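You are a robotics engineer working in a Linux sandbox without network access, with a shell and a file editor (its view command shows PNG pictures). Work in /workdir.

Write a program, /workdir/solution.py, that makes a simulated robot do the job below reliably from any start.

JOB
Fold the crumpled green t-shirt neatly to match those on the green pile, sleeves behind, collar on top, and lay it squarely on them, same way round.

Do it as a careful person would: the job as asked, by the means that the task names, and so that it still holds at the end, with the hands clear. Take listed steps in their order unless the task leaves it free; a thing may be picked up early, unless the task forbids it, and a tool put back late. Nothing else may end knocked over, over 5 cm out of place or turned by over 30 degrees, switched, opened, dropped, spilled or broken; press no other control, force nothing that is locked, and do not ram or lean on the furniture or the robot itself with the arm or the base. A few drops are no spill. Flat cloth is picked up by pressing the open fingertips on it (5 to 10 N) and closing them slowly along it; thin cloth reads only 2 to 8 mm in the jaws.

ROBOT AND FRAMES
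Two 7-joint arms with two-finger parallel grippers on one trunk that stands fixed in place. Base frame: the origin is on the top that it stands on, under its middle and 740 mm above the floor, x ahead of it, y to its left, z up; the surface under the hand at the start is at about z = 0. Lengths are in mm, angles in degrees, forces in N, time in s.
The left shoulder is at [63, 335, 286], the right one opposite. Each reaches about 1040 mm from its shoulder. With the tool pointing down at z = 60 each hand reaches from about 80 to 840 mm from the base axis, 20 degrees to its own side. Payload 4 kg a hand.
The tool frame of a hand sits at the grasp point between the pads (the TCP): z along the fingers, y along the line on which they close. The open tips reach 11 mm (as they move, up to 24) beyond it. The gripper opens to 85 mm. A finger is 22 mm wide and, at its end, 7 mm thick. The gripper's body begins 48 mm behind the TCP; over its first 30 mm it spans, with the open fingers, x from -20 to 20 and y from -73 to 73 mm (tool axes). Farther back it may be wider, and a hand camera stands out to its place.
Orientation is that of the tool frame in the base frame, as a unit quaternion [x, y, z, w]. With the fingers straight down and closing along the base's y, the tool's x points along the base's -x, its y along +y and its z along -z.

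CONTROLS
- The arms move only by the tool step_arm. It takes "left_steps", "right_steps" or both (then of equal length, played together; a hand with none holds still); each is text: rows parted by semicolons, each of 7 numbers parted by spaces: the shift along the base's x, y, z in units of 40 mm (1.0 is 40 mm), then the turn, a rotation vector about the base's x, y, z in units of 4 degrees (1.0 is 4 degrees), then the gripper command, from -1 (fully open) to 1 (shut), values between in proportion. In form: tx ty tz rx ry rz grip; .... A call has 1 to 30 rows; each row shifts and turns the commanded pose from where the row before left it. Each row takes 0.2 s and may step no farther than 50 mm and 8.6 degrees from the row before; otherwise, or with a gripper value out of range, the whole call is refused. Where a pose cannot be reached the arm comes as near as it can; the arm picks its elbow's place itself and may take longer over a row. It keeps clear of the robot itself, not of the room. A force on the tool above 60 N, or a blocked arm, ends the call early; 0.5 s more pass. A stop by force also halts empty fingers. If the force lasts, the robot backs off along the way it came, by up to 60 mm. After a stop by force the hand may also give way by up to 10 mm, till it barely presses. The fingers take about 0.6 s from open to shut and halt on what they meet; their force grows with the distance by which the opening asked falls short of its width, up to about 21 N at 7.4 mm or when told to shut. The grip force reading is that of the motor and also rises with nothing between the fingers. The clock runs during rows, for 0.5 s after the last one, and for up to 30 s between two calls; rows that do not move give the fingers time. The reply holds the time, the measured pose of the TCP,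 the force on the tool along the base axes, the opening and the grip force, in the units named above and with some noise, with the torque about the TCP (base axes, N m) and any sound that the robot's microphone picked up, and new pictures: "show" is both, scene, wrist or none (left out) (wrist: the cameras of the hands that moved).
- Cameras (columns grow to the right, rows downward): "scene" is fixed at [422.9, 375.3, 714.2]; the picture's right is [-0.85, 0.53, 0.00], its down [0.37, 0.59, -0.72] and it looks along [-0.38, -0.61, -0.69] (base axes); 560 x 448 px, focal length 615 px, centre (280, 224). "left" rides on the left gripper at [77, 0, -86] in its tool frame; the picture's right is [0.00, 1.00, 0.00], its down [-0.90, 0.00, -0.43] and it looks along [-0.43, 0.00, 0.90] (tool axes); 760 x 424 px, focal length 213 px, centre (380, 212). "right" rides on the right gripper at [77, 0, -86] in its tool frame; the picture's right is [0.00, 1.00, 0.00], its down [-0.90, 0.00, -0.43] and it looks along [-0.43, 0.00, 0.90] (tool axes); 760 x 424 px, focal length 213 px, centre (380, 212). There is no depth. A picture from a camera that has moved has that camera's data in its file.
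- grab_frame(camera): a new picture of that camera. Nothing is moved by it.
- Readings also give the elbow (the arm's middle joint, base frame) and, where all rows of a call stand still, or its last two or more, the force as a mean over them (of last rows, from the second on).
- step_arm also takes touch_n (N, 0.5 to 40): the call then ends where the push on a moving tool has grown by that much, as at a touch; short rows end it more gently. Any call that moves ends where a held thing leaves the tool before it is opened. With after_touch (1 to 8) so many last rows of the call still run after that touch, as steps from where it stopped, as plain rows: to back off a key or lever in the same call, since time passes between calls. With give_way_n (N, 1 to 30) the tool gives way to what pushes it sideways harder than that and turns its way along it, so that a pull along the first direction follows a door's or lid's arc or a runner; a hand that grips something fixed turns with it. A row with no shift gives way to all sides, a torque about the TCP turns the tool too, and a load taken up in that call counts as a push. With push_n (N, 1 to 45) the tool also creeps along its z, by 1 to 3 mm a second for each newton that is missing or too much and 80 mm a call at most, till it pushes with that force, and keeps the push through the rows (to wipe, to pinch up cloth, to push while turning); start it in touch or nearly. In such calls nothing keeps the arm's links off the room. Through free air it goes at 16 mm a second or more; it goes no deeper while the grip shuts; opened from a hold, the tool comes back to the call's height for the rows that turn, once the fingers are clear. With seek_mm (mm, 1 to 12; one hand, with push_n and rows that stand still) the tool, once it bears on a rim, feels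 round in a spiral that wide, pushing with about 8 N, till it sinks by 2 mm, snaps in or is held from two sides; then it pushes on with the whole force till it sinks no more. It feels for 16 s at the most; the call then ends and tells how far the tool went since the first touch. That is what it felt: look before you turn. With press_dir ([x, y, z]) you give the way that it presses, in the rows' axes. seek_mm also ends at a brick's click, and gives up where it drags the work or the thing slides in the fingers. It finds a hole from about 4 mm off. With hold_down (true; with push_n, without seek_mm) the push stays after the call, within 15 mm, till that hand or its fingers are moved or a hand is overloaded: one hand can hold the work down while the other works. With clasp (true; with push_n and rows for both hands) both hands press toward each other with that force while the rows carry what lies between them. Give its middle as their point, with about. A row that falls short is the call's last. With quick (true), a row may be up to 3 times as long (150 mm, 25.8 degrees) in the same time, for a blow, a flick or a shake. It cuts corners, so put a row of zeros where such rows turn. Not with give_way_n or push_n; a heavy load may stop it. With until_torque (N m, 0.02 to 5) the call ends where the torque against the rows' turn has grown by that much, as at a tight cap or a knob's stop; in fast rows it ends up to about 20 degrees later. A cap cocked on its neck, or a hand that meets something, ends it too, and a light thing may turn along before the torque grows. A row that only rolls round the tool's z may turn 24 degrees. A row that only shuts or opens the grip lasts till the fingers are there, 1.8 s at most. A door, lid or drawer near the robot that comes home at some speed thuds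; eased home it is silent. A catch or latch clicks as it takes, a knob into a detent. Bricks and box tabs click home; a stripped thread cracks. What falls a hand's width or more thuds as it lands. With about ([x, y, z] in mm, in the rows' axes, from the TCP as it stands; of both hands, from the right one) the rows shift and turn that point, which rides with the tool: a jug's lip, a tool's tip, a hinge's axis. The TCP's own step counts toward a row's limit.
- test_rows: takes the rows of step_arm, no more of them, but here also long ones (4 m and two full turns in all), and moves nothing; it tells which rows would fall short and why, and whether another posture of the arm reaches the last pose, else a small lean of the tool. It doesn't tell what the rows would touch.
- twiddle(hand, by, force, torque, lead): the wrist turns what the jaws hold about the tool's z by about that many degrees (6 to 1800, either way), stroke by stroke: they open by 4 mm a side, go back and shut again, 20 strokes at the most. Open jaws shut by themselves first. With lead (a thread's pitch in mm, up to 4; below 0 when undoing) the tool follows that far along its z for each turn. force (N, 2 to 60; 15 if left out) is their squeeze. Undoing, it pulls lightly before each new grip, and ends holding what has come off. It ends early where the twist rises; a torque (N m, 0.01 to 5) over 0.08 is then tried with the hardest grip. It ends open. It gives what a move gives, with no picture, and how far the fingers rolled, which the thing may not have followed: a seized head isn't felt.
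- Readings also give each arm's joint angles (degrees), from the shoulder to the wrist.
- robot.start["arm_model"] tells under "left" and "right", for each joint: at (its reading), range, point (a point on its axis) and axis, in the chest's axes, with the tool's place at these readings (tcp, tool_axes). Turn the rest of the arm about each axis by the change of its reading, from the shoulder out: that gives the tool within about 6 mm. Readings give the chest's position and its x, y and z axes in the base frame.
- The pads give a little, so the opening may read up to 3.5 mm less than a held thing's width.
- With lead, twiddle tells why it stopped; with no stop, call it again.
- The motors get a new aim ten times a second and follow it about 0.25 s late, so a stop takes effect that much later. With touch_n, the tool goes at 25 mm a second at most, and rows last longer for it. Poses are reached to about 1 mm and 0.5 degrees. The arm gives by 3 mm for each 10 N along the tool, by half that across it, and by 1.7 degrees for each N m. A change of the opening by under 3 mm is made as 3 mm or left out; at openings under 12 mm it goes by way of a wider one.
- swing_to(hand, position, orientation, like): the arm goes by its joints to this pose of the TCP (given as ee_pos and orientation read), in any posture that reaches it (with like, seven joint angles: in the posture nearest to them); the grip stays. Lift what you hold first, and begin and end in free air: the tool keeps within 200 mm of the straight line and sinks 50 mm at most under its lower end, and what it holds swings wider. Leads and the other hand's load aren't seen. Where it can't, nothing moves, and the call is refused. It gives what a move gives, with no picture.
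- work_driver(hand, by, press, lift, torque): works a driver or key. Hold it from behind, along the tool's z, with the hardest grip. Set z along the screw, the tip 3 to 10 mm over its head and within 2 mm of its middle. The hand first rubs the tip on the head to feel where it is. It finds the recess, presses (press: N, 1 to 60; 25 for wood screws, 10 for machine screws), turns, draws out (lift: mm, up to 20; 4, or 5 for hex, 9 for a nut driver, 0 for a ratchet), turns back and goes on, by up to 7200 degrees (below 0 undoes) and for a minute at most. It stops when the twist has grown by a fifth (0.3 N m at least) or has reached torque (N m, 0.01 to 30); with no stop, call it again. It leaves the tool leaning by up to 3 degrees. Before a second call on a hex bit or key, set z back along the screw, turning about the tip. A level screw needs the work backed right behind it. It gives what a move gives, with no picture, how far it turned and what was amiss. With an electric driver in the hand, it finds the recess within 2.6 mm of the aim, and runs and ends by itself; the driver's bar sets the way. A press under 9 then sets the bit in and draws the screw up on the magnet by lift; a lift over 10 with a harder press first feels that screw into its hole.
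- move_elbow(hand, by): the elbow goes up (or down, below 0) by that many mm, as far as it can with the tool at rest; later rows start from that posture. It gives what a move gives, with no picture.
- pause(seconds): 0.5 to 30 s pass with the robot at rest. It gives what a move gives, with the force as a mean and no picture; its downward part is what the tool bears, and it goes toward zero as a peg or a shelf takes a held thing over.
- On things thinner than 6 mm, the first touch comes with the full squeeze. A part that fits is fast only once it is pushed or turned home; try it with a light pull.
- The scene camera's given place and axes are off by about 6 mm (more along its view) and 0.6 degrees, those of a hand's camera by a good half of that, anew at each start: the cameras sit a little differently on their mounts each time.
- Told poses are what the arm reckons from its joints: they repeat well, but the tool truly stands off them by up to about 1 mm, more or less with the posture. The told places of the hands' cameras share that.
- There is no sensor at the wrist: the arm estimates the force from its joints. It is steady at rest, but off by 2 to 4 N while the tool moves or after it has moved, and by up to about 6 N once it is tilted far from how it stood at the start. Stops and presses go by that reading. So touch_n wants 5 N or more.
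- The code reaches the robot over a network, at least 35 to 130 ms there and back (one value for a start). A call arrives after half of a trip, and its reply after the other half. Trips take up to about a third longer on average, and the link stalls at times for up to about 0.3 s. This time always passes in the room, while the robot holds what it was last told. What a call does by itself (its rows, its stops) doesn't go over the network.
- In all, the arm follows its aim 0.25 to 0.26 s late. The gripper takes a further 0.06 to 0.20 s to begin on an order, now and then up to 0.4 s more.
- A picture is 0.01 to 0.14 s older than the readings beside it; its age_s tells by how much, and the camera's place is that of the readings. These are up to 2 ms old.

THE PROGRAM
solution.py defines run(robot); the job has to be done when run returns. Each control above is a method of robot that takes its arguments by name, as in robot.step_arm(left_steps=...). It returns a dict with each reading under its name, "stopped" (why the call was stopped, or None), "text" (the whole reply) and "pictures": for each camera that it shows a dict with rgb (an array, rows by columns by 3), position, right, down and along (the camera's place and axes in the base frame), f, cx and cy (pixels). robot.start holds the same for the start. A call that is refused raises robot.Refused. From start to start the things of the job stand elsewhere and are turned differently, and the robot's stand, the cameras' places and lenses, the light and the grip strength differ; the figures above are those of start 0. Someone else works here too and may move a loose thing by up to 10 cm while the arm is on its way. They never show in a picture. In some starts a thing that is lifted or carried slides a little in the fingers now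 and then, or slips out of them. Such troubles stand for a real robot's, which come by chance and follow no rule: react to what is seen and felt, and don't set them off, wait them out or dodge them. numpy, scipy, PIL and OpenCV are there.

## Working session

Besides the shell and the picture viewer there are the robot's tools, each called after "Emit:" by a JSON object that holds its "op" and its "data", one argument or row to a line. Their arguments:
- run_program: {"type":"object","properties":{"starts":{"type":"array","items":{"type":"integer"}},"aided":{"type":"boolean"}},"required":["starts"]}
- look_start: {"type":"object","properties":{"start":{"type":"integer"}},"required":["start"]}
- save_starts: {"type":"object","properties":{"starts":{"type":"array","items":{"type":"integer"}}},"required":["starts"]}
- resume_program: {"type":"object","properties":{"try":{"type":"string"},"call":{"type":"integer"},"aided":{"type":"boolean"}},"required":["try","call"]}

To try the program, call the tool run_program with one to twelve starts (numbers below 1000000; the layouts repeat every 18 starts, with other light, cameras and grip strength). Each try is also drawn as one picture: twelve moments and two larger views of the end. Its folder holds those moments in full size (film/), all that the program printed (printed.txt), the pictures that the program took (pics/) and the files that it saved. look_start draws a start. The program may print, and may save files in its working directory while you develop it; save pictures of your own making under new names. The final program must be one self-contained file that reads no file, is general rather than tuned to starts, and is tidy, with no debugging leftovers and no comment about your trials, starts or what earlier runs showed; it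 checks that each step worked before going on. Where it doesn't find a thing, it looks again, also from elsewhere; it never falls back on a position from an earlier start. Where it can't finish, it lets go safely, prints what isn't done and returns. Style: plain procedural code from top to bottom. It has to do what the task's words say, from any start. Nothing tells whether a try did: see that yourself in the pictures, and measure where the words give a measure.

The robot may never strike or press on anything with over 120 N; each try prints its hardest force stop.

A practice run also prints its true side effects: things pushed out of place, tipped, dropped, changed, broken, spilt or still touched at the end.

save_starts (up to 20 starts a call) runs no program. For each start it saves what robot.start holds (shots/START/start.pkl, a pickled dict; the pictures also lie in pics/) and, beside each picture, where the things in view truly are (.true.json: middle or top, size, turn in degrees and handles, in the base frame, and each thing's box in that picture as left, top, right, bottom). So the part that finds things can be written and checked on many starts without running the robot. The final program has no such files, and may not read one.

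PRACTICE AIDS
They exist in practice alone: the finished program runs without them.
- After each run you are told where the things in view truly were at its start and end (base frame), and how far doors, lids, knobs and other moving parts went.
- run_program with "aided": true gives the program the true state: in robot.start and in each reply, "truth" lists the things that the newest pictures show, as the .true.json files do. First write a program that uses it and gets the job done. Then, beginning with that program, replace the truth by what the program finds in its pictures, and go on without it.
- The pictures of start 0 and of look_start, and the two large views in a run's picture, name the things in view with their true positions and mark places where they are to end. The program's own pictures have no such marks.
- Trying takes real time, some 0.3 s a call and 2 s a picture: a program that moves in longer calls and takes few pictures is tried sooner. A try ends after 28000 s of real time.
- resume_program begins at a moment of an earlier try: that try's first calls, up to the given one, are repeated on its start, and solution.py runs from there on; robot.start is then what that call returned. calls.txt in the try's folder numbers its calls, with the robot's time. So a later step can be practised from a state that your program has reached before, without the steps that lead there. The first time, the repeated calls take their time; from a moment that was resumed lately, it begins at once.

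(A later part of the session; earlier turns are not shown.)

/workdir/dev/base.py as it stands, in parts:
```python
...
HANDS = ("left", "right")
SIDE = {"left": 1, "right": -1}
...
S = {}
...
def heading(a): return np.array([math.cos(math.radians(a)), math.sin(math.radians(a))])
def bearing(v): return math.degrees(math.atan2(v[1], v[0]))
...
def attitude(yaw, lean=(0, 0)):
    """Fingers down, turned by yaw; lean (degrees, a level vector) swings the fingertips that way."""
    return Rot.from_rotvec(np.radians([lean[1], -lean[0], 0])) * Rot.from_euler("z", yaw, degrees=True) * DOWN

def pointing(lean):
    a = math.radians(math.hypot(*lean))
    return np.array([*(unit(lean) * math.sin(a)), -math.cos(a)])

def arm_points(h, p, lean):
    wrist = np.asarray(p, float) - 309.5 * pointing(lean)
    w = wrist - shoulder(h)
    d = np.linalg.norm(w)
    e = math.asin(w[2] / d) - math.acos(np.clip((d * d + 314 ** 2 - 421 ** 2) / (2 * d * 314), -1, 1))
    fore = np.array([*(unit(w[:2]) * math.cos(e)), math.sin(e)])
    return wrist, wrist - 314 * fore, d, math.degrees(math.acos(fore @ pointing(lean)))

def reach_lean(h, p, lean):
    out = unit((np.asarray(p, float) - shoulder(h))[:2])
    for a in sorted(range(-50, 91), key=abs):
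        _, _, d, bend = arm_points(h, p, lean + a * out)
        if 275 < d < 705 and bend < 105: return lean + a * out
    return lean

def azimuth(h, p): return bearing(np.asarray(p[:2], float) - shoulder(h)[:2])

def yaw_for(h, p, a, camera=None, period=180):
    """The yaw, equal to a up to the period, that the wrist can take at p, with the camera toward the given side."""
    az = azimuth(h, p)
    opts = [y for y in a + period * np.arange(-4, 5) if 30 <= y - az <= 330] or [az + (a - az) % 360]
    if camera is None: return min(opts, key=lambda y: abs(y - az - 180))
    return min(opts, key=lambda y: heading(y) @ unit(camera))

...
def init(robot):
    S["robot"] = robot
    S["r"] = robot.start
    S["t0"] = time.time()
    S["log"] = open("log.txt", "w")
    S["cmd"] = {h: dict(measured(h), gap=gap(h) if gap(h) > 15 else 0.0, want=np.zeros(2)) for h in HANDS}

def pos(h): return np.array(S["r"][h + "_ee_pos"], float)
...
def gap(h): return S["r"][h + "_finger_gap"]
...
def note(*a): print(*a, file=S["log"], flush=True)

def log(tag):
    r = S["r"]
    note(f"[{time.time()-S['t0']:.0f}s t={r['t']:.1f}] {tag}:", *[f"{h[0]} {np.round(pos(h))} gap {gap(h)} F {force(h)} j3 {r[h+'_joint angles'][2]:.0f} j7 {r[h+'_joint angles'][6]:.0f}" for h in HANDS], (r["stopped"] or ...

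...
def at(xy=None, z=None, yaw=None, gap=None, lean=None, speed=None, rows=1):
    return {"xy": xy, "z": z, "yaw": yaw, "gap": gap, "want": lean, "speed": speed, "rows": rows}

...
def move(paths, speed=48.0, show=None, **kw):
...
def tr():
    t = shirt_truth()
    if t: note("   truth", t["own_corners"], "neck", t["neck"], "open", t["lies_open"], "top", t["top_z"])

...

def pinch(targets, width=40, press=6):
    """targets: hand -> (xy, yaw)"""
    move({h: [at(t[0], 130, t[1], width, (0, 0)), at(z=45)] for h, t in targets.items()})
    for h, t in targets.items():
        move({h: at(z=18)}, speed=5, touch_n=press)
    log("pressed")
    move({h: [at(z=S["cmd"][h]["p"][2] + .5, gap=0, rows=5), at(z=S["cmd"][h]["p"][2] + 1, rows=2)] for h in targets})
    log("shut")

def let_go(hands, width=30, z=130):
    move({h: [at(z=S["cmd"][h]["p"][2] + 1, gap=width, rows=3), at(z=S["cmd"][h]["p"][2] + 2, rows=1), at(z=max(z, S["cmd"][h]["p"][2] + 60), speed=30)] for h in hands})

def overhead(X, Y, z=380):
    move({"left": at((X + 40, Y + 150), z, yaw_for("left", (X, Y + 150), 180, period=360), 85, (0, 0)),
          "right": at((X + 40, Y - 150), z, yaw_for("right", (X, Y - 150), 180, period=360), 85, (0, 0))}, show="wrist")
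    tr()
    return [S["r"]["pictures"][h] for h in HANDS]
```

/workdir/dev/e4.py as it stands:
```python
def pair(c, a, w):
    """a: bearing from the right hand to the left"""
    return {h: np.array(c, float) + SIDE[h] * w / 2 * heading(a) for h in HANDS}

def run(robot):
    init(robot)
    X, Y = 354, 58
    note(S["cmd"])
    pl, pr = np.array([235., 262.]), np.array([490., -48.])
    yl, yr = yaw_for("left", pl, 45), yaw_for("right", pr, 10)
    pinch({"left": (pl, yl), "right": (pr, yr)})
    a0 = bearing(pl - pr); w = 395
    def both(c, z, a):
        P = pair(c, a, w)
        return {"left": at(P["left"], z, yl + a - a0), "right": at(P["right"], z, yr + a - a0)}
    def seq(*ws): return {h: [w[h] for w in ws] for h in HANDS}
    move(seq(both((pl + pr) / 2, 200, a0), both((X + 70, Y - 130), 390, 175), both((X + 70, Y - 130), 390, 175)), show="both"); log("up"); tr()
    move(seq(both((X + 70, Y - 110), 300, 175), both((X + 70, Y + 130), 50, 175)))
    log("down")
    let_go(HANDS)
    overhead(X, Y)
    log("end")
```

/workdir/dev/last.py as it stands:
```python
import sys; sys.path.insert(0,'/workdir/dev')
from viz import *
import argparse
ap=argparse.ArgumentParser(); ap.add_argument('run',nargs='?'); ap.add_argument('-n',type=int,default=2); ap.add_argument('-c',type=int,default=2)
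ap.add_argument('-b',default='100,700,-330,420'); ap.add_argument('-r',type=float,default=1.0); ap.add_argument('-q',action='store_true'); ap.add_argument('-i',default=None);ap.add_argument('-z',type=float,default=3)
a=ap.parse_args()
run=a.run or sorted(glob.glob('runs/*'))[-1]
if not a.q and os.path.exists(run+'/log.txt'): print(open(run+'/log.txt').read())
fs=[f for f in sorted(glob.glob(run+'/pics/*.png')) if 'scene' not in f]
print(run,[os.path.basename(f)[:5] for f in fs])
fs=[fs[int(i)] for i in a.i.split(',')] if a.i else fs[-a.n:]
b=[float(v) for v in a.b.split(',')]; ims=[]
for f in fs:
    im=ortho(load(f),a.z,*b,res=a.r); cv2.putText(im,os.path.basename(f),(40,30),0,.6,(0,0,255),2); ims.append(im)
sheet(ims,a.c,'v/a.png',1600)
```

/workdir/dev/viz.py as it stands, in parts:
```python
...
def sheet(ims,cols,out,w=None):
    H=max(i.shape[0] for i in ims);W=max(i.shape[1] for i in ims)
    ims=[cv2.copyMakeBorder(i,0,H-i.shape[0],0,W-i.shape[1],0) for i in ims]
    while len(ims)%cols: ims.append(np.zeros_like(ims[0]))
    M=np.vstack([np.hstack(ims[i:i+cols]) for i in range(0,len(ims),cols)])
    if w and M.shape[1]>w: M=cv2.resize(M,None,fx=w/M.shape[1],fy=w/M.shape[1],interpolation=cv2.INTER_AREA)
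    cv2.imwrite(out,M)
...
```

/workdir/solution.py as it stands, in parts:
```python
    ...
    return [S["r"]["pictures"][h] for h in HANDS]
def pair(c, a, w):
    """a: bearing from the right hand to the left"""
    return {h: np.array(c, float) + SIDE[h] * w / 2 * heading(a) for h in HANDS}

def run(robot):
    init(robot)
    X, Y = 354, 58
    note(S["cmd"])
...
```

View /workdir/v/a.png

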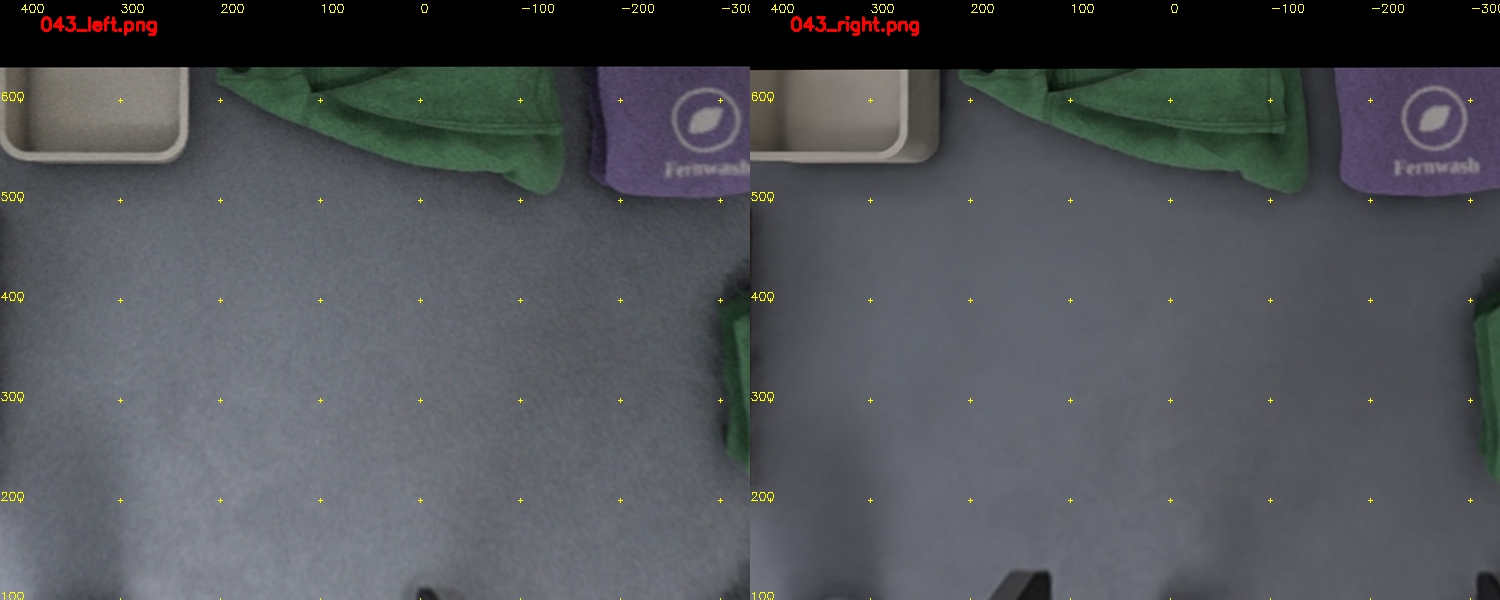

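```bash
cd /workdir; python3 - <<'E'
s=open('dev/base.py').read()
s=s.replace('275 < d < 705','258 < d < 705')
a=s.index('def pinch'); b=s.index('def let_go')
s=s[:a]+'''def tip_reach(width):
    return 24.5 - 57 * (0.9956 - math.sqrt(1 - (width / 114 - 0.094) ** 2))

def touch_height(h, width):
    """Height of the TCP at which the lower fingertip meets the table, in the hand's present attitude."""
    c = S["cmd"][h]
    x, y, z = attitude(c["yaw"], c["lean"]).as_matrix()[2]
    return -z * tip_reach(width) + 11 * abs(x) + (width / 2 + 5) * abs(y)

def pinch(targets, width=40, press=12, sink=0.0, floor=0.0):
    """targets: hand -> (xy, yaw)"""
    aim = {}
    for h, t in targets.items():
        lean = reach_lean(h, (*t[0], 24), np.zeros(2))
        aim[h] = np.asarray(t[0]) - 20 * pointing(lean)[:2]
    move({h: [at(aim[h], floor + 130, t[1], width, (0, 0)), at(z=floor + 45)] for h, t in targets.items()})
    left = list(targets)
    while left:
        if move({h: at(z=floor + touch_height(h, width) - sink) for h in left}, speed=5, touch_n=press): break
        left = [h for h in left if f"({h} hand)" not in (S["r"]["stopped"] or f"({h} hand)")]
    log("pressed")
    rise = {h: touch_height(h, 4) - touch_height(h, width) for h in targets}
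    move({h: [at(z=S["cmd"][h]["p"][2] + rise[h], gap=0, rows=5), at(z=S["cmd"][h]["p"][2] + rise[h] + .3, rows=2)] for h in targets})
    log("shut")
    return all(gap(h) > 1.2 for h in targets)

'''+s[b:]
s=s.replace("X + 40, Y","X + 90, Y").replace("z=380","z=400")
open('dev/base.py','w').write(s)
E
sed -i 's/yaw_for("left", pl, 45)/yaw_for("left", pl, 160)/; s/yaw_for("right", pr, 10)/yaw_for("right", pr, 10)/' dev/e4.py
cat dev/base.py dev/e4.py > solution.py
```

```text
(no output)
```

Emit:
{"op": "resume_program", "data": {
  "try": "005_start2",
  "call": 21,
  "aided": true
}}

```text
start 2: the program ran to its end; ended at 105 s after 7 calls; force stops 0; side effects: none; picture: runs/007_start2/film.png
truly, at the start (base frame, mm): green t-shirt middle [335.0, -83.0, 22.0], its own corners (two of the hem, then the upper outer ends) [[295.0, -144.0, 17.0], [288.0, -113.0, 2.0], [347.0, -110.0, 1.0], [252.0, -1.0, 1.0]], the middle of its top edge [363.0, -57.0, 4.0], 23% lying open; folded purple t-shirt middle [604.0, -246.0, 30.0], turned -89.0 degrees; folded purple t-shirt middle [610.0, -252.0, 10.0], turned -91.0 degrees; folded green t-shirt middle [334.0, -382.0, 51.0], turned -90.0 degrees; folded green t-shirt middle [329.0, -381.0, 30.0], turned -89.0 degrees; folded green t-shirt middle [335.0, -387.0, 10.0], turned -91.0 degrees; peg basket middle [625.0, 310.0, 25.0], turned -90.0 degrees
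truly, at the end (base frame, mm): green t-shirt middle [420.0, 115.0, 6.0], its own corners (two of the hem, then the upper outer ends) [[548.0, -91.0, 4.0], [286.0, -37.0, 2.0], [206.0, 218.0, 1.0], [641.0, 175.0, 19.0]], the middle of its top edge [433.0, 267.0, 2.0], 88% lying open; folded purple t-shirt middle [604.0, -246.0, 30.0], turned -89.0 degrees; peg basket middle [625.0, 310.0, 25.0], turned -90.0 degrees
```

```bash
cd /workdir; python3 dev/last.py -b 100,720,-330,420
```

```text
{'left': {'p': array([464.3, 228.5, 401.9]), 'yaw': 0.3451542544776771, 'lean': array([-10.21306864,   0.19873145]), 'gap': 85.2, 'want': array([0., 0.])}, 'right': {'p': array([ 461.9, -111.6,  401.3]), 'yaw': 359.6548457455223, 'lean': array([-9.98474997, -0.19944612]), 'gap': 83.2, 'want': array([0., 0.])}}
[8s t=78.5] pressed: l [240. 260.  26.] gap 40.4 F [-0.2  0.6  2.2] j3 -10 j7 -19 r [490. -48.  25.] gap 40.0 F [-0.3 -0.6  4.6] j3 -3 j7 -25 
[50s t=91.3] shut: l [240. 259.  28.] gap 5.6 F [ 0.  -2.7  3.1] j3 -11 j7 -19 r [490. -48.  26.] gap 3.2 F [0.7 1.1 3.2] j3 -3 j7 -25 
[67s t=95.6] up: l [228. -55. 390.] gap 5.2 F [-0.6  0.8 -1.3] j3 -31 j7 -100 r [620. -90. 390.] gap 3.2 F [ 1.1 -1.4  0.9] j3 -12 j7 30 
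   truth [[568.0, -107.0, 87.0], [297.0, -64.0, 90.0], [213.0, -61.0, 365.0], [627.0, -83.0, 377.0]] neck [431.0, -9.0, 308.0] open 0.26 top 385.0
[81s t=99.0] down: l [227. 205.  50.] gap 5.2 F [-0.9 -0.7  0. ] j3 -15 j7 -82 r [621. 170.  53.] gap 3.2 F [ 0.1 -1.3  0.8] j3 -9 j7 11 
   truth [[548.0, -91.0, 4.0], [286.0, -37.0, 2.0], [206.0, 218.0, 1.0], [641.0, 175.0, 19.0]] neck [433.0, 267.0, 2.0] open 0.88 top 29.0
[92s t=104.9] end: l [445. 208. 400.] gap 84.8 F [-0.2 -0.4 -0.1] j3 -25 j7 -23 r [444. -92. 401.] gap 85.2 F [ 1.  -0.2  0. ] j3 -3 j7 -32 

runs/007_start2 ['031_l', '031_r', '037_l', '037_r', '041_l', '041_r']
```

View /workdir/v/a.png

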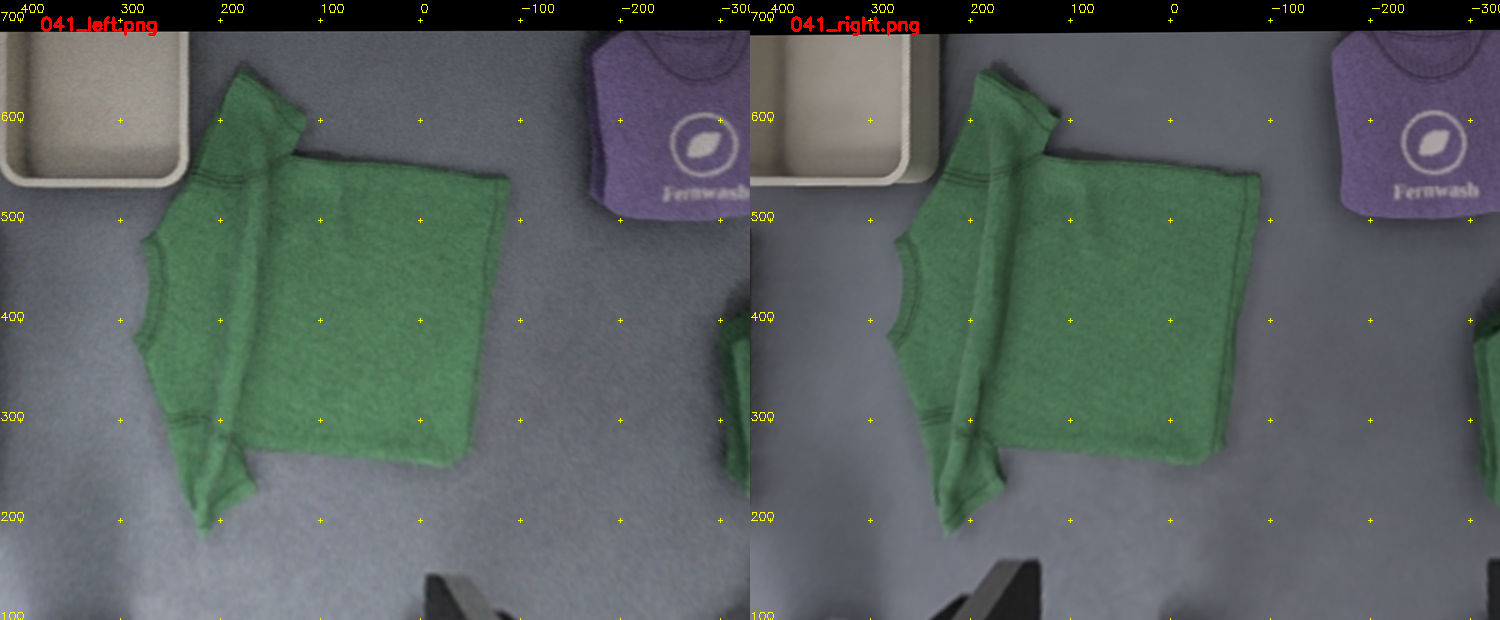

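```bash
cd /workdir; python3 - <<'E'
s=open('dev/base.py').read()
s=s.replace('''    move({h: [at(z=S["cmd"][h]["p"][2] + rise[h], gap=0, rows=5), at(z=S["cmd"][h]["p"][2] + rise[h] + .3, rows=2)] for h in targets})''',
'''    move({h: [at(z=S["cmd"][h]["p"][2] + rise[h], yaw=S["cmd"][h]["yaw"] + 2, gap=0, rows=4), at(yaw=S["cmd"][h]["yaw"], rows=3)] for h in targets})''')
s=s.replace('''[at(z=S["cmd"][h]["p"][2] + 1, gap=width, rows=3), at(z=S["cmd"][h]["p"][2] + 2, rows=1), at(''','''[at(gap=width), at(''')
s+='''
def pair(c, a, w):
    """a: bearing from the right hand to the left"""
    return {h: np.array(c, float) + SIDE[h] * w / 2 * heading(a) for h in HANDS}

def seq(*ws): return {h: [w[h] for w in ws] for h in ws[0]}
'''
open('dev/base.py','w').write(s)
E
cat > dev/e5.py <<'E'
def run(robot):
    init(robot)
    X, Y = 354, 38
    pl, pr = np.array([526., -72.]), np.array([285., -30.])
    a0 = bearing(pl - pr); w = 250
    yl, yr = yaw_for("left", pl, a0, camera=(1, 0)), yaw_for("right", pr, a0, camera=(-1, 0))
    yl, yr = a0 + 180, a0 + 0 + 360 - 180
    note(yl, yr, a0)
    pinch({"left": (pl, yl), "right": (pr, yr)})
    def both(c, z, a, **k):
        P = pair(c, a, w)
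        return {"left": at(P["left"], z, yl + a - a0, **k), "right": at(P["right"], z, yr + a - a0, **k)}
    move(seq(both((pl + pr) / 2, 60, a0)), show="wrist")
    move(seq(both((400, 20), 200, a0), both((330, Y), 430, 45), both((260, Y), 430, 90), both((260, Y), 430, 90, rows=3)), show="scene"); log("up"); tr()
    move(seq(both((300, Y), 330, 90), both((560, Y), 60, 90), both((600, Y), 35, 90)))
    log("down")
    let_go(HANDS)
    overhead(X, Y)
    log("end")
E
cat dev/base.py dev/e5.py > solution.py
```

```text
(no output)
```

Emit:
{"op": "resume_program", "data": {
  "try": "007_start2",
  "call": 28,
  "aided": true
}}

```text
start 2: the program ran to its end; ended at 126 s after 8 calls; force stops 0; side effects: none; picture: runs/008_start2/film.png
truly, at the start (base frame, mm): green t-shirt middle [335.0, -83.0, 22.0], its own corners (two of the hem, then the upper outer ends) [[295.0, -144.0, 17.0], [288.0, -113.0, 2.0], [347.0, -110.0, 1.0], [252.0, -1.0, 1.0]], the middle of its top edge [363.0, -57.0, 4.0], 23% lying open; folded purple t-shirt middle [604.0, -246.0, 30.0], turned -89.0 degrees; folded purple t-shirt middle [610.0, -252.0, 10.0], turned -91.0 degrees; folded green t-shirt middle [334.0, -382.0, 51.0], turned -90.0 degrees; folded green t-shirt middle [329.0, -381.0, 30.0], turned -89.0 degrees; folded green t-shirt middle [335.0, -387.0, 10.0], turned -91.0 degrees; peg basket middle [625.0, 310.0, 25.0], turned -90.0 degrees
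truly, at the end (base frame, mm): green t-shirt middle [435.0, 24.0, 5.0], its own corners (two of the hem, then the upper outer ends) [[623.0, 186.0, 3.0], [616.0, -83.0, 8.0], [373.0, -124.0, 1.0], [340.0, 178.0, 1.0]], the middle of its top edge [260.0, 8.0, 2.0], 92% lying open; folded purple t-shirt middle [604.0, -246.0, 30.0], turned -89.0 degrees; peg basket middle [625.0, 310.0, 25.0], turned -90.0 degrees; folded purple t-shirt middle [610.0, -252.0, 10.0], turned -91.0 degrees
```

```bash
cd /workdir; tail -3 runs/007_start2/calls.txt; python3 dev/last.py -b 100,720,-330,420; python3 - <<'E'
import sys; sys.path.insert(0,'dev')
from viz import *
run=sorted(glob.glob('runs/*'))[-1]
fs=sorted(glob.glob(run+'/pics/*.png')); print([os.path.basename(f) for f in fs])
a=cv2.imread('v/a.png')
w=[f for f in fs if 'scene' not in f][-4:-2]; s=[f for f in fs if 'scene' in f][-1]
b=np.hstack([cv2.imread(f)[:,150:610] for f in w]+[cv2.imread(s)[:424]])
cv2.imwrite('v/a.png',np.vstack([a[:,:1480],b]))
E
```

```text
26 99.0 s step_arm
27 101.8 s step_arm
28 104.9 s step_arm
170.1141279974967 170.11412799749667 -9.885872002503318
[5s t=109.4] pressed: l [527. -72.  25.] gap 40.8 F [ 0.5 -0.3  3.9] j3 -21 j7 -44 r [285. -30.  25.] gap 40.0 F [-0.4 -0.8  4.3] j3 -3 j7 -68 
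[12s t=111.4] shut: l [527. -72.  27.] gap 4.0 F [-0.2  0.9  4. ] j3 -20 j7 -44 r [286. -30.  27.] gap 4.4 F [0.8 0.6 4.5] j3 -3 j7 -68 
[35s t=117.5] up: l [261. 164. 432.] gap 3.6 F [ 0.1 -0.5 -1.3] j3 -15 j7 -126 r [260. -88. 432.] gap 4.0 F [0.6 0.7 0.1] j3 -10 j7 40 
   truth [[262.0, 187.0, 411.0], [261.0, -85.0, 414.0], [290.0, -129.0, 125.0], [265.0, 182.0, 113.0]] neck [252.0, 12.0, 63.0] open 0.14 top 425.0
[46s t=120.5] down: l [601. 164.  36.] gap 3.6 F [-1.4 -1.8 -0.1] j3 -7 j7 -112 r [600. -88.  36.] gap 4.0 F [ 0.  -0.1  0.5] j3 -3 j7 64 
   truth [[623.0, 186.0, 3.0], [616.0, -83.0, 8.0], [373.0, -124.0, 1.0], [340.0, 178.0, 1.0]] neck [260.0, 8.0, 2.0] open 0.92 top 31.0
[54s t=125.5] end: l [444. 189. 401.] gap 85.2 F [ 0.7  0.1 -0.6] j3 -34 j7 -28 r [ 444. -113.  401.] gap 85.2 F [-0.1  0.   0.2] j3 15 j7 -26 

runs/008_start2 ['042_l', '042_r', '048_l', '048_r', '052_l', '052_r']
['042_left.png', '042_right.png', '048_left.png', '048_right.png', '049_scene.png', '052_left.png', '052_right.png']
```

View /workdir/v/a.png

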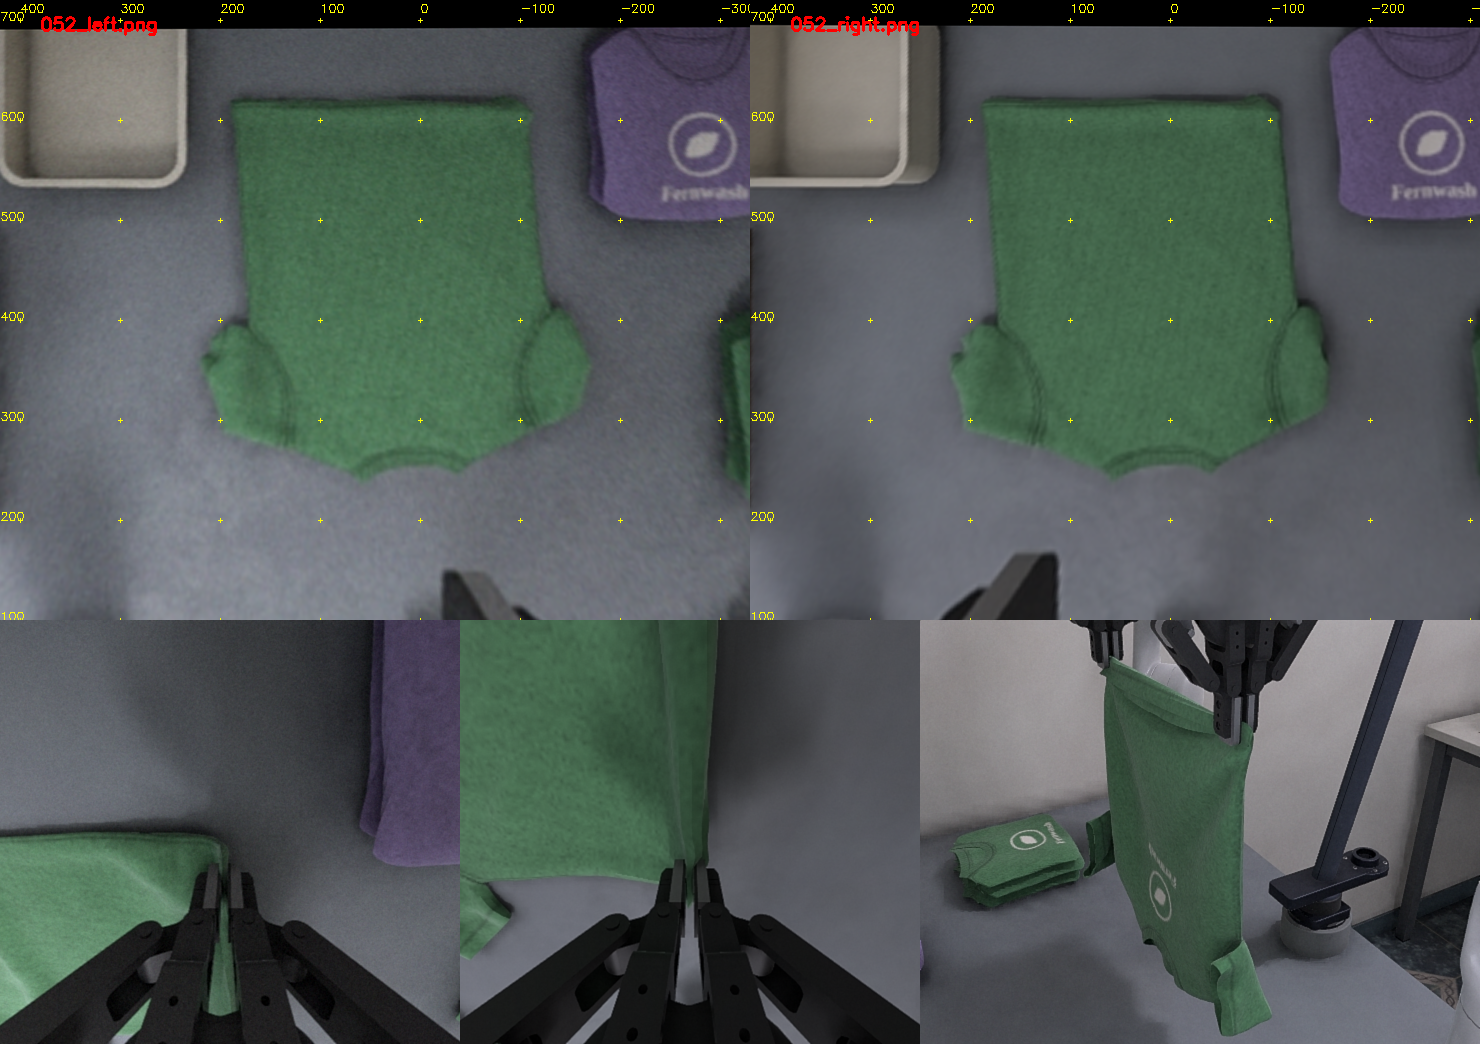

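```bash
cd /workdir; python3 - <<'E'
s=open('dev/base.py').read()
a=s.index('def pinch'); b=s.index('def let_go')
s=s[:a]+'''def pinch(targets, width=40, press=12, sink=0.0, floor=0.0):
    """targets: hand -> (xy, yaw[, shift while shutting[, lean]])"""
    aim, shift, want = {}, {}, {}
    for h, t in targets.items():
        shift[h] = np.array(t[2], float) if len(t) > 2 else np.zeros(2)
        want[h] = np.array(t[3], float) if len(t) > 3 else np.zeros(2)
        lean = reach_lean(h, (*t[0], 24), want[h])
        aim[h] = np.asarray(t[0]) - 20 * pointing(lean)[:2]
    move({h: [at(aim[h], floor + 130, t[1], width, want[h]), at(z=floor + 45)] for h, t in targets.items()})
    left = list(targets)
    while left:
        if move({h: at(z=floor + touch_height(h, width) - sink) for h in left}, speed=5, touch_n=press): break
        left = [h for h in left if f"({h} hand)" not in (S["r"]["stopped"] or f"({h} hand)")]
    log("pressed")
    rise = {h: touch_height(h, 4) - touch_height(h, width) for h in targets}
    move({h: [at(aim[h] + shift[h], S["cmd"][h]["p"][2] + rise[h], yaw=S["cmd"][h]["yaw"] + 2, gap=0, rows=4), at(yaw=S["cmd"][h]["yaw"], rows=3)] for h in targets})
    log("shut")
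    return all(gap(h) > 1.2 for h in targets)

def tip_at(xy, z, lean=(0, 0), **k):
    """A waypoint that puts the shut fingertips at this place."""
    d = 22 * pointing(lean)
    return at(np.asarray(xy) - d[:2], z - d[2], lean=lean, **k)

'''+s[b:]
open('dev/base.py','w').write(s)
E
cat > dev/e6.py <<'E'
def run(robot):
    init(robot)
    X, Y = 354, 38
    o, a = np.array([245., 7.]), 5.0
    U, V = heading(a), heading(a + 90)
    P = lambda u, v: o + U * u + V * v
    F = 86
    for s, far, near in ((1, "right", "left"), (-1, "left", "right")):
        g = {far: (360, 140), near: (105, 180 if s > 0 else 165)}
        cam = {far: V * s, near: V * s}
        yaw = {h: yaw_for(h, P(g[h][0], s * g[h][1]), a + 90, camera=cam[h]) for h in g}
        note(yaw)
        pinch({far: (P(g[far][0], s * g[far][1]), yaw[far], -U * 18), near: (P(g[near][0], s * g[near][1]), yaw[near], U * 0)})
        g[far] = (342, 140)
        L = 45 if s > 0 else 0
        ws = []
        for t in (30, 60, 90, 120, 150, 180):
            w = {}
            for h in g:
                r = g[h][1] - F
                lean = V * s * L * t / 180 * (1 if h == far else .5)
                w[h] = tip_at(P(g[h][0], s * (F + r * math.cos(math.radians(t)))), 4 + 10 * t / 180 + 0.75 * r * math.sin(math.radians(t)), lean)
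            ws.append(w)
        move(seq(*ws), speed=25, show="both"); log("over"); tr()
        let_go(HANDS)
        overhead(X, Y)
    log("end")
E
cat dev/base.py dev/e6.py > solution.py; tail -1 runs/008_start2/calls.txt
```

```text
36 125.5 s step_arm
```

Emit:
{"op": "resume_program", "data": {
  "try": "008_start2",
  "call": 36,
  "aided": true
}}

```text
start 2: the program ran to its end; ended at 157 s after 12 calls; force stops 0; side effects: none; picture: runs/009_start2/film.png
truly, at the start (base frame, mm): green t-shirt middle [335.0, -83.0, 22.0], its own corners (two of the hem, then the upper outer ends) [[295.0, -144.0, 17.0], [288.0, -113.0, 2.0], [347.0, -110.0, 1.0], [252.0, -1.0, 1.0]], the middle of its top edge [363.0, -57.0, 4.0], 23% lying open; folded purple t-shirt middle [604.0, -246.0, 30.0], turned -89.0 degrees; folded purple t-shirt middle [610.0, -252.0, 10.0], turned -91.0 degrees; folded green t-shirt middle [334.0, -382.0, 51.0], turned -90.0 degrees; folded green t-shirt middle [329.0, -381.0, 30.0], turned -89.0 degrees; folded green t-shirt middle [335.0, -387.0, 10.0], turned -91.0 degrees; peg basket middle [625.0, 310.0, 25.0], turned -90.0 degrees
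truly, at the end (base frame, mm): green t-shirt middle [427.0, 32.0, 13.0], its own corners (two of the hem, then the upper outer ends) [[561.0, 179.0, 5.0], [598.0, 31.0, 23.0], [347.0, 32.0, 29.0], [353.0, 6.0, 12.0]], the middle of its top edge [255.0, 14.0, 2.0], 39% lying open; folded purple t-shirt middle [604.0, -246.0, 30.0], turned -89.0 degrees; peg basket middle [625.0, 310.0, 25.0], turned -90.0 degrees; folded purple t-shirt middle [610.0, -252.0, 10.0], turned -91.0 degrees
```

```bash
cd /workdir; python3 dev/last.py -b 200,700,-200,260 -i=-6,-5,-2,-1 -c 4; python3 - <<'E'
import sys; sys.path.insert(0,'dev')
from viz import *
run=sorted(glob.glob('runs/*'))[-1]
s=sorted(glob.glob(run+'/pics/*scene.png'))[-2:]
a=cv2.imread('v/a.png')
b=np.hstack([cv2.imread(f) for f in s])
sheet([a,b],1,'v/a.png')
E
```

```text
{'right': np.float64(275.0), 'left': np.float64(275.0)}
[8s t=130.8] pressed: l [334. 196.  25.] gap 40.0 F [-0.1  0.8  6.3] j3 -8 j7 -136 r [590. 177.  27.] gap 40.4 F [0.5 0.1 2.8] j3 -3 j7 50 
[16s t=132.8] shut: l [336. 195.  27.] gap 4.4 F [ 0.3 -0.1  6.6] j3 -8 j7 -136 r [572. 175.  26.] gap 0.0 F [ 0.8 -0.5  2.5] j3 -3 j7 49 
[29s t=135.7] over: l [351.  -1.  36.] gap 4.4 F [-0.1 -1.   4. ] j3 -5 j7 -162 r [584.  54.  30.] gap 0.0 F [-0.1 -1.6 -2.2] j3 -39 j7 96 
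   truth [[552.0, 187.0, 3.0], [615.0, -72.0, 10.0], [373.0, -124.0, 1.0], [351.0, -9.0, 5.0]] neck [254.0, 6.0, 2.0] open 0.68 top 32.0
   truth [[558.0, 182.0, 4.0], [617.0, -73.0, 10.0], [373.0, -124.0, 1.0], [356.0, -7.0, 14.0]] neck [254.0, 6.0, 2.0] open 0.68 top 36.0
{'left': np.float64(95.0), 'right': np.float64(95.0)}
[47s t=146.5] pressed: l [ 616. -101.   25.] gap 40.0 F [ 0.  -1.6  2.6] j3 -35 j7 36 r [ 365. -147.   26.] gap 40.8 F [ 0.9 -0.4  7.2] j3 7 j7 -104 
[54s t=148.5] shut: l [ 598. -102.   26.] gap 2.8 F [-0.7 -0.2  2.4] j3 -35 j7 34 r [ 366. -147.   29.] gap 6.4 F [1.7 0.2 9.2] j3 7 j7 -104 
[66s t=151.4] over: l [588.   5.  36.] gap 2.8 F [-1.2 -0.1  1.4] j3 -36 j7 32 r [350.  10.  40.] gap 6.4 F [ 0.7 -1.9  8.2] j3 11 j7 -123 
   truth [[560.0, 178.0, 5.0], [593.0, 31.0, 20.0], [346.0, 38.0, 13.0], [353.0, 6.0, 5.0]] neck [255.0, 12.0, 2.0] open 0.39 top 38.0
   truth [[561.0, 179.0, 5.0], [598.0, 31.0, 23.0], [347.0, 32.0, 29.0], [353.0, 6.0, 12.0]] neck [255.0, 14.0, 2.0] open 0.39 top 56.0
[81s t=157.1] end: l [444. 188. 400.] gap 85.2 F [-1.  -1.3 -0.5] j3 -27 j7 -27 r [ 442. -111.  400.] gap 84.8 F [-0.5 -0.6  0.3] j3 2 j7 -29 

runs/009_start2 ['054_l', '054_r', '060_l', '060_r', '062_l', '062_r', '067_l', '067_r', '069_l', '069_r']
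```

View /workdir/v/a.png

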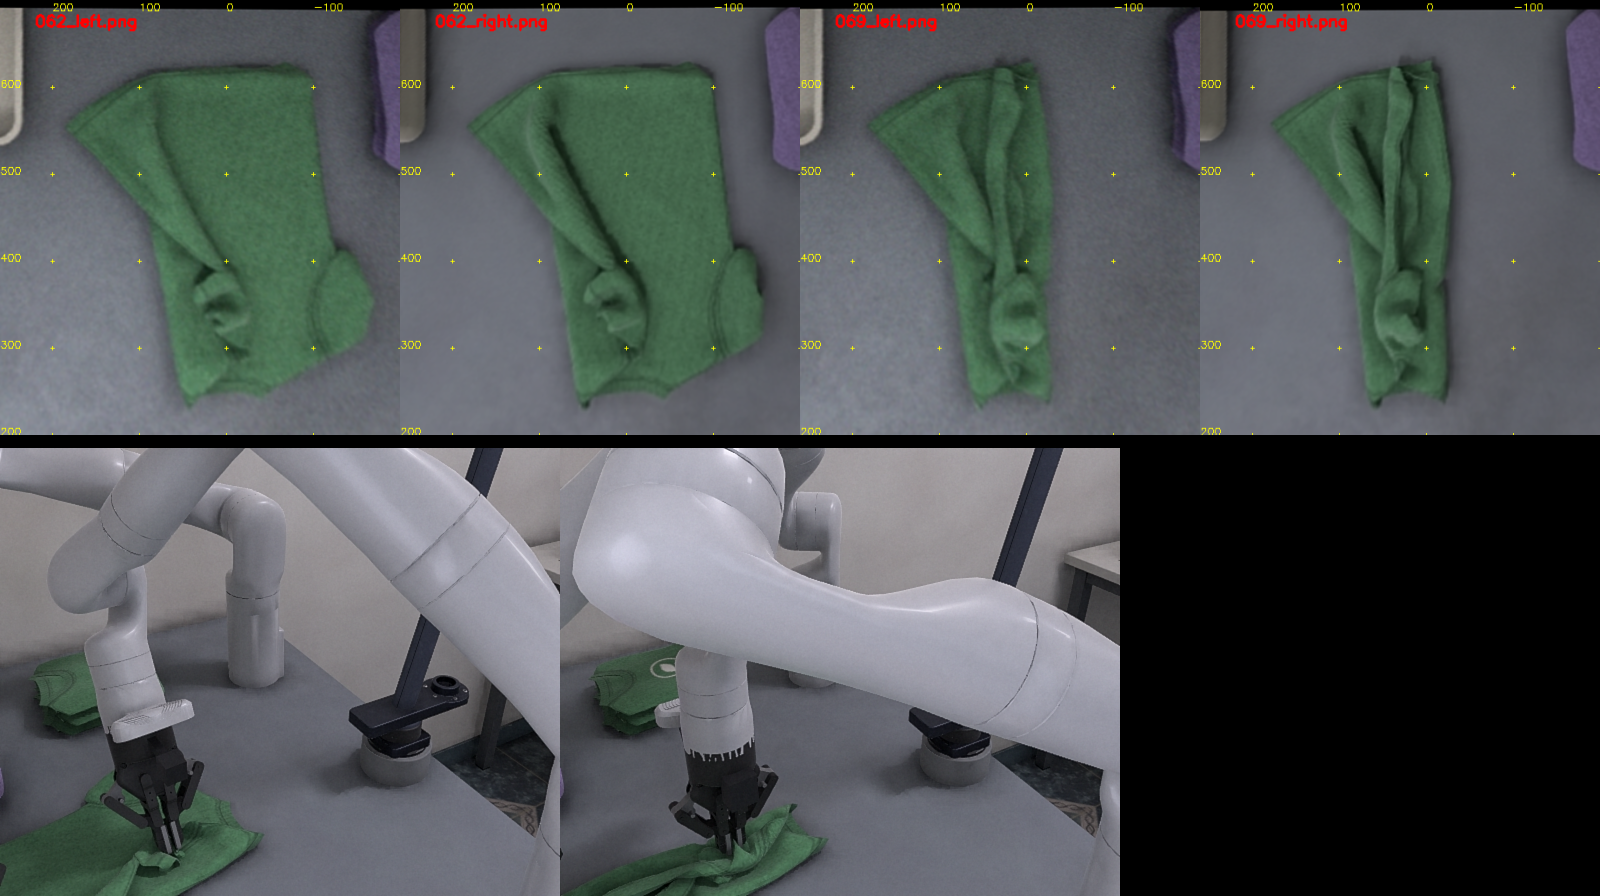

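```bash
cd /workdir; python3 - <<'E'
s=open('dev/base.py').read()
s=s.replace('''def azimuth(h, p)''','''def in_reach(h, p, lean):
    _, _, d, bend = arm_points(h, p, lean)
    return 262 < d < 700 and bend < 104

def level_lean(h, xy, z, yaw, lean=0.0):
    """The lean about the closing line (it keeps both fingertips level), nearest the wanted one, with which the arm reaches."""
    for a in sorted(range(-40, 41), key=lambda a: abs(a - lean)):
        v = a * heading(yaw)
        if all(in_reach(h, np.array([*xy, z + up]) - 22 * pointing(v), v) for up in (0, 25)): return v

def azimuth(h, p)''')
s=s.replace('''        want[h] = np.array(t[3], float) if len(t) > 3 else np.zeros(2)
        lean = reach_lean(h, (*t[0], 24), want[h])
''','''        lean = want[h] = level_lean(h, t[0], floor, t[1], np.dot(t[3], heading(t[1])) if len(t) > 3 else 0)
''')
open('dev/base.py','w').write(s)
E
cat > dev/e7.py <<'E'
def run(robot):
    init(robot)
    X, Y = 354, 38
    pl, pr = np.array([632., 178.]), np.array([207., 213.])
    a0 = bearing(pl - pr)
    yl, yr = yaw_for("left", pl, -23 + 90, camera=(0, 1)), yaw_for("right", pr, 16 + 90, camera=(0, -1))
    yl = 67
    note(yl, yr, a0)
    il, ir = heading(157), heading(16)
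    pinch({"left": (pl, yl, il * 16), "right": (pr, yr, ir * 16, (0, 15))}, width=36)
    w = np.linalg.norm(pl + 16 * il - pr - 16 * ir) + 5
    def both(c, z, a, w=w, **k):
        P = pair(c, a, w)
        return {"left": at(P["left"], z, yl + a - a0, lean=(0, 0), **k), "right": at(P["right"], z, yr + a - a0, lean=(0, 0), **k)}
    move(seq(both((420, 100), 200, 20), both((450, Y), 390, 60), both((520, Y), 390, 90), both((520, Y), 390, 90, rows=3)), show="scene"); log("up"); tr()
    move(seq(both((500, Y), 310, 90), both((330, Y), 80, 90), both((300, Y), 30, 90, speed=25)), show="scene")
    log("down")
    let_go(HANDS)
    overhead(X, Y)
    log("end")
E
cat dev/base.py dev/e7.py > solution.py; cat > dev/show.py <<'E'
import sys,subprocess; sys.path.insert(0,'dev')
from viz import *
n=int(sys.argv[1])
subprocess.run(['python3','dev/last.py']+sys.argv[2:])
run=sorted(glob.glob('runs/*'))[-1]
s=sorted(glob.glob(run+'/pics/*scene.png'))[-n:]
if n: sheet([cv2.imread('v/a.png'),np.hstack([cv2.imread(f) for f in s])],1,'v/a.png',1600)
E
```

```text
(no output)
```

Emit:
{"op": "resume_program", "data": {
  "try": "007_start2",
  "call": 28,
  "aided": true
}}

```text
start 2: the program ran to its end; ended at 125 s after 7 calls; force stops 0; side effects: none; picture: runs/010_start2/film.png
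truly, at the start (base frame, mm): green t-shirt middle [335.0, -83.0, 22.0], its own corners (two of the hem, then the upper outer ends) [[295.0, -144.0, 17.0], [288.0, -113.0, 2.0], [347.0, -110.0, 1.0], [252.0, -1.0, 1.0]], the middle of its top edge [363.0, -57.0, 4.0], 23% lying open; folded purple t-shirt middle [604.0, -246.0, 30.0], turned -89.0 degrees; folded purple t-shirt middle [610.0, -252.0, 10.0], turned -91.0 degrees; folded green t-shirt middle [334.0, -382.0, 51.0], turned -90.0 degrees; folded green t-shirt middle [329.0, -381.0, 30.0], turned -89.0 degrees; folded green t-shirt middle [335.0, -387.0, 10.0], turned -91.0 degrees; peg basket middle [625.0, 310.0, 25.0], turned -90.0 degrees
truly, at the end (base frame, mm): green t-shirt middle [381.0, 46.0, 7.0], its own corners (two of the hem, then the upper outer ends) [[545.0, 193.0, 2.0], [525.0, -80.0, 2.0], [295.0, -174.0, 5.0], [303.0, 251.0, 17.0]], the middle of its top edge [246.0, 40.0, 2.0], 78% lying open; folded purple t-shirt middle [604.0, -246.0, 30.0], turned -89.0 degrees; peg basket middle [625.0, 310.0, 25.0], turned -90.0 degrees; folded purple t-shirt middle [610.0, -252.0, 10.0], turned -91.0 degrees
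```

```bash
cd /workdir; python3 dev/show.py 2 -b 170,680,-250,320
```

```text
67 106 -4.7078522443722255
[14s t=110.4] pressed: l [633. 177.  25.] gap 36.0 F [-1.7 -0.1  4.4] j3 -37 j7 74 r [208. 209.  28.] gap 36.4 F [-0.6 -1.2  4.9] j3 0 j7 -129 
[28s t=112.4] shut: l [618. 184.  27.] gap 3.2 F [-0.1 -1.1  4.2] j3 -39 j7 72 r [223. 213.  29.] gap 2.8 F [0.7 0.2 2.4] j3 0 j7 -128 
[62s t=117.6] up: l [520. 239. 390.] gap 3.2 F [ 0.6 -0.6 -1.2] j3 -27 j7 -1 r [ 519. -164.  391.] gap 2.8 F [0.3 0.2 0.5] j3 -13 j7 -3 
   truth [[558.0, 194.0, 88.0], [535.0, -84.0, 84.0], [506.0, -169.0, 368.0], [517.0, 240.0, 381.0]] neck [480.0, 44.0, 277.0] open 0.24 top 388.0
[79s t=120.4] down: l [299. 239.  30.] gap 3.2 F [-0.3 -0.9  0.8] j3 -8 j7 -30 r [ 299. -163.   32.] gap 2.8 F [ 0.7 -0.3  0.8] j3 -6 j7 -28 
   truth [[545.0, 193.0, 2.0], [525.0, -80.0, 2.0], [295.0, -174.0, 5.0], [303.0, 251.0, 17.0]] neck [246.0, 40.0, 2.0] open 0.78 top 35.0
[91s t=125.1] end: l [444. 189. 400.] gap 85.2 F [-0.4  0.7 -0.7] j3 -28 j7 -27 r [ 444. -113.  401.] gap 85.2 F [ 0.5  0.6 -0.4] j3 -13 j7 -33 

runs/010_start2 ['043_l', '043_r', '051_l', '051_r']
```

View /workdir/v/a.png

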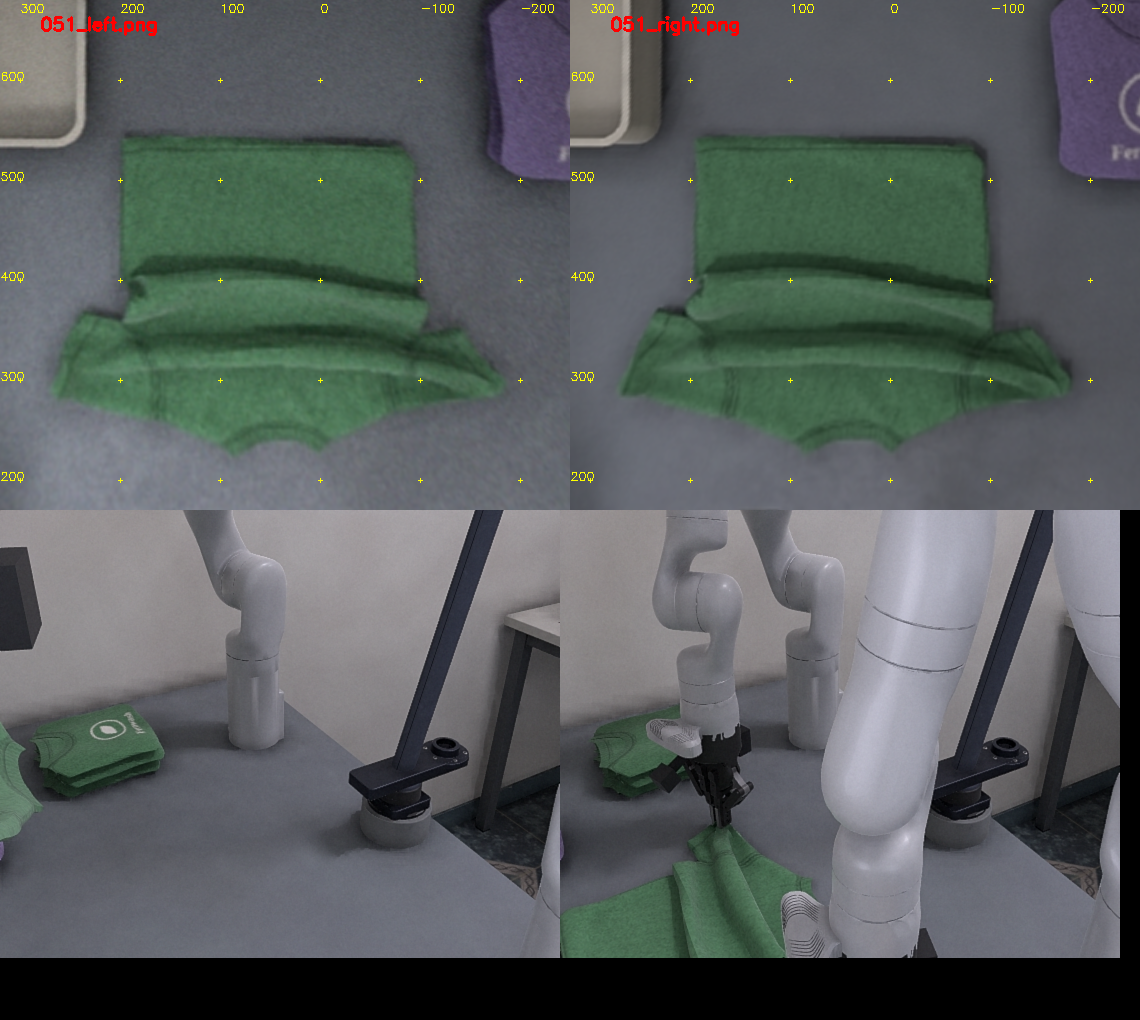

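```bash
cd /workdir; cat > dev/e8.py <<'E'
def run(robot):
    init(robot)
    X, Y = 354, 38
    pl, pr = np.array([530., 182.]), np.array([514., -78.])
    yl, yr = 180, 180
    pinch({"left": (pl, yl, (0, -16)), "right": (pr, yr, (0, 16))}, width=36)
    w = np.linalg.norm(pl - pr) - 32 + 6
    def both(c, z, a, w=w, **k):
        P = pair(c, a, w)
        return {"left": at(P["left"], z, lean=(0, 0), **k), "right": at(P["right"], z, lean=(0, 0), **k)}
    move(seq(both((545, 50), 90, 90), both((600, 45), 70, 90), both((625, 45), 27, 90)), speed=25)
    log("down")
    move({h: [at(pos(h)[:2] + (0, 14 * SIDE[h]), 25, gap=34, rows=4), at(z=130)] for h in HANDS})
    overhead(X, Y)
    log("end")
E
cat dev/base.py dev/e8.py > solution.py; tail -1 runs/010_start2/calls.txt
```

```text
35 125.1 s step_arm
```

Emit:
{"op": "resume_program", "data": {
  "try": "010_start2",
  "call": 35,
  "aided": true
}}

```text
start 2: the program ran to its end; ended at 139 s after 6 calls; force stops 0; side effects: none; picture: runs/011_start2/film.png
truly, at the start (base frame, mm): green t-shirt middle [335.0, -83.0, 22.0], its own corners (two of the hem, then the upper outer ends) [[295.0, -144.0, 17.0], [288.0, -113.0, 2.0], [347.0, -110.0, 1.0], [252.0, -1.0, 1.0]], the middle of its top edge [363.0, -57.0, 4.0], 23% lying open; folded purple t-shirt middle [604.0, -246.0, 30.0], turned -89.0 degrees; folded purple t-shirt middle [610.0, -252.0, 10.0], turned -91.0 degrees; folded green t-shirt middle [334.0, -382.0, 51.0], turned -90.0 degrees; folded green t-shirt middle [329.0, -381.0, 30.0], turned -89.0 degrees; folded green t-shirt middle [335.0, -387.0, 10.0], turned -91.0 degrees; peg basket middle [625.0, 310.0, 25.0], turned -90.0 degrees
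truly, at the end (base frame, mm): green t-shirt middle [451.0, 34.0, 4.0], its own corners (two of the hem, then the upper outer ends) [[640.0, 178.0, 2.0], [630.0, -81.0, 2.0], [379.0, -192.0, 6.0], [349.0, 238.0, 17.0]], the middle of its top edge [275.0, 21.0, 2.0], 96% lying open; folded purple t-shirt middle [604.0, -246.0, 30.0], turned -89.0 degrees; peg basket middle [625.0, 310.0, 25.0], turned -90.0 degrees; folded purple t-shirt middle [610.0, -252.0, 10.0], turned -91.0 degrees
```

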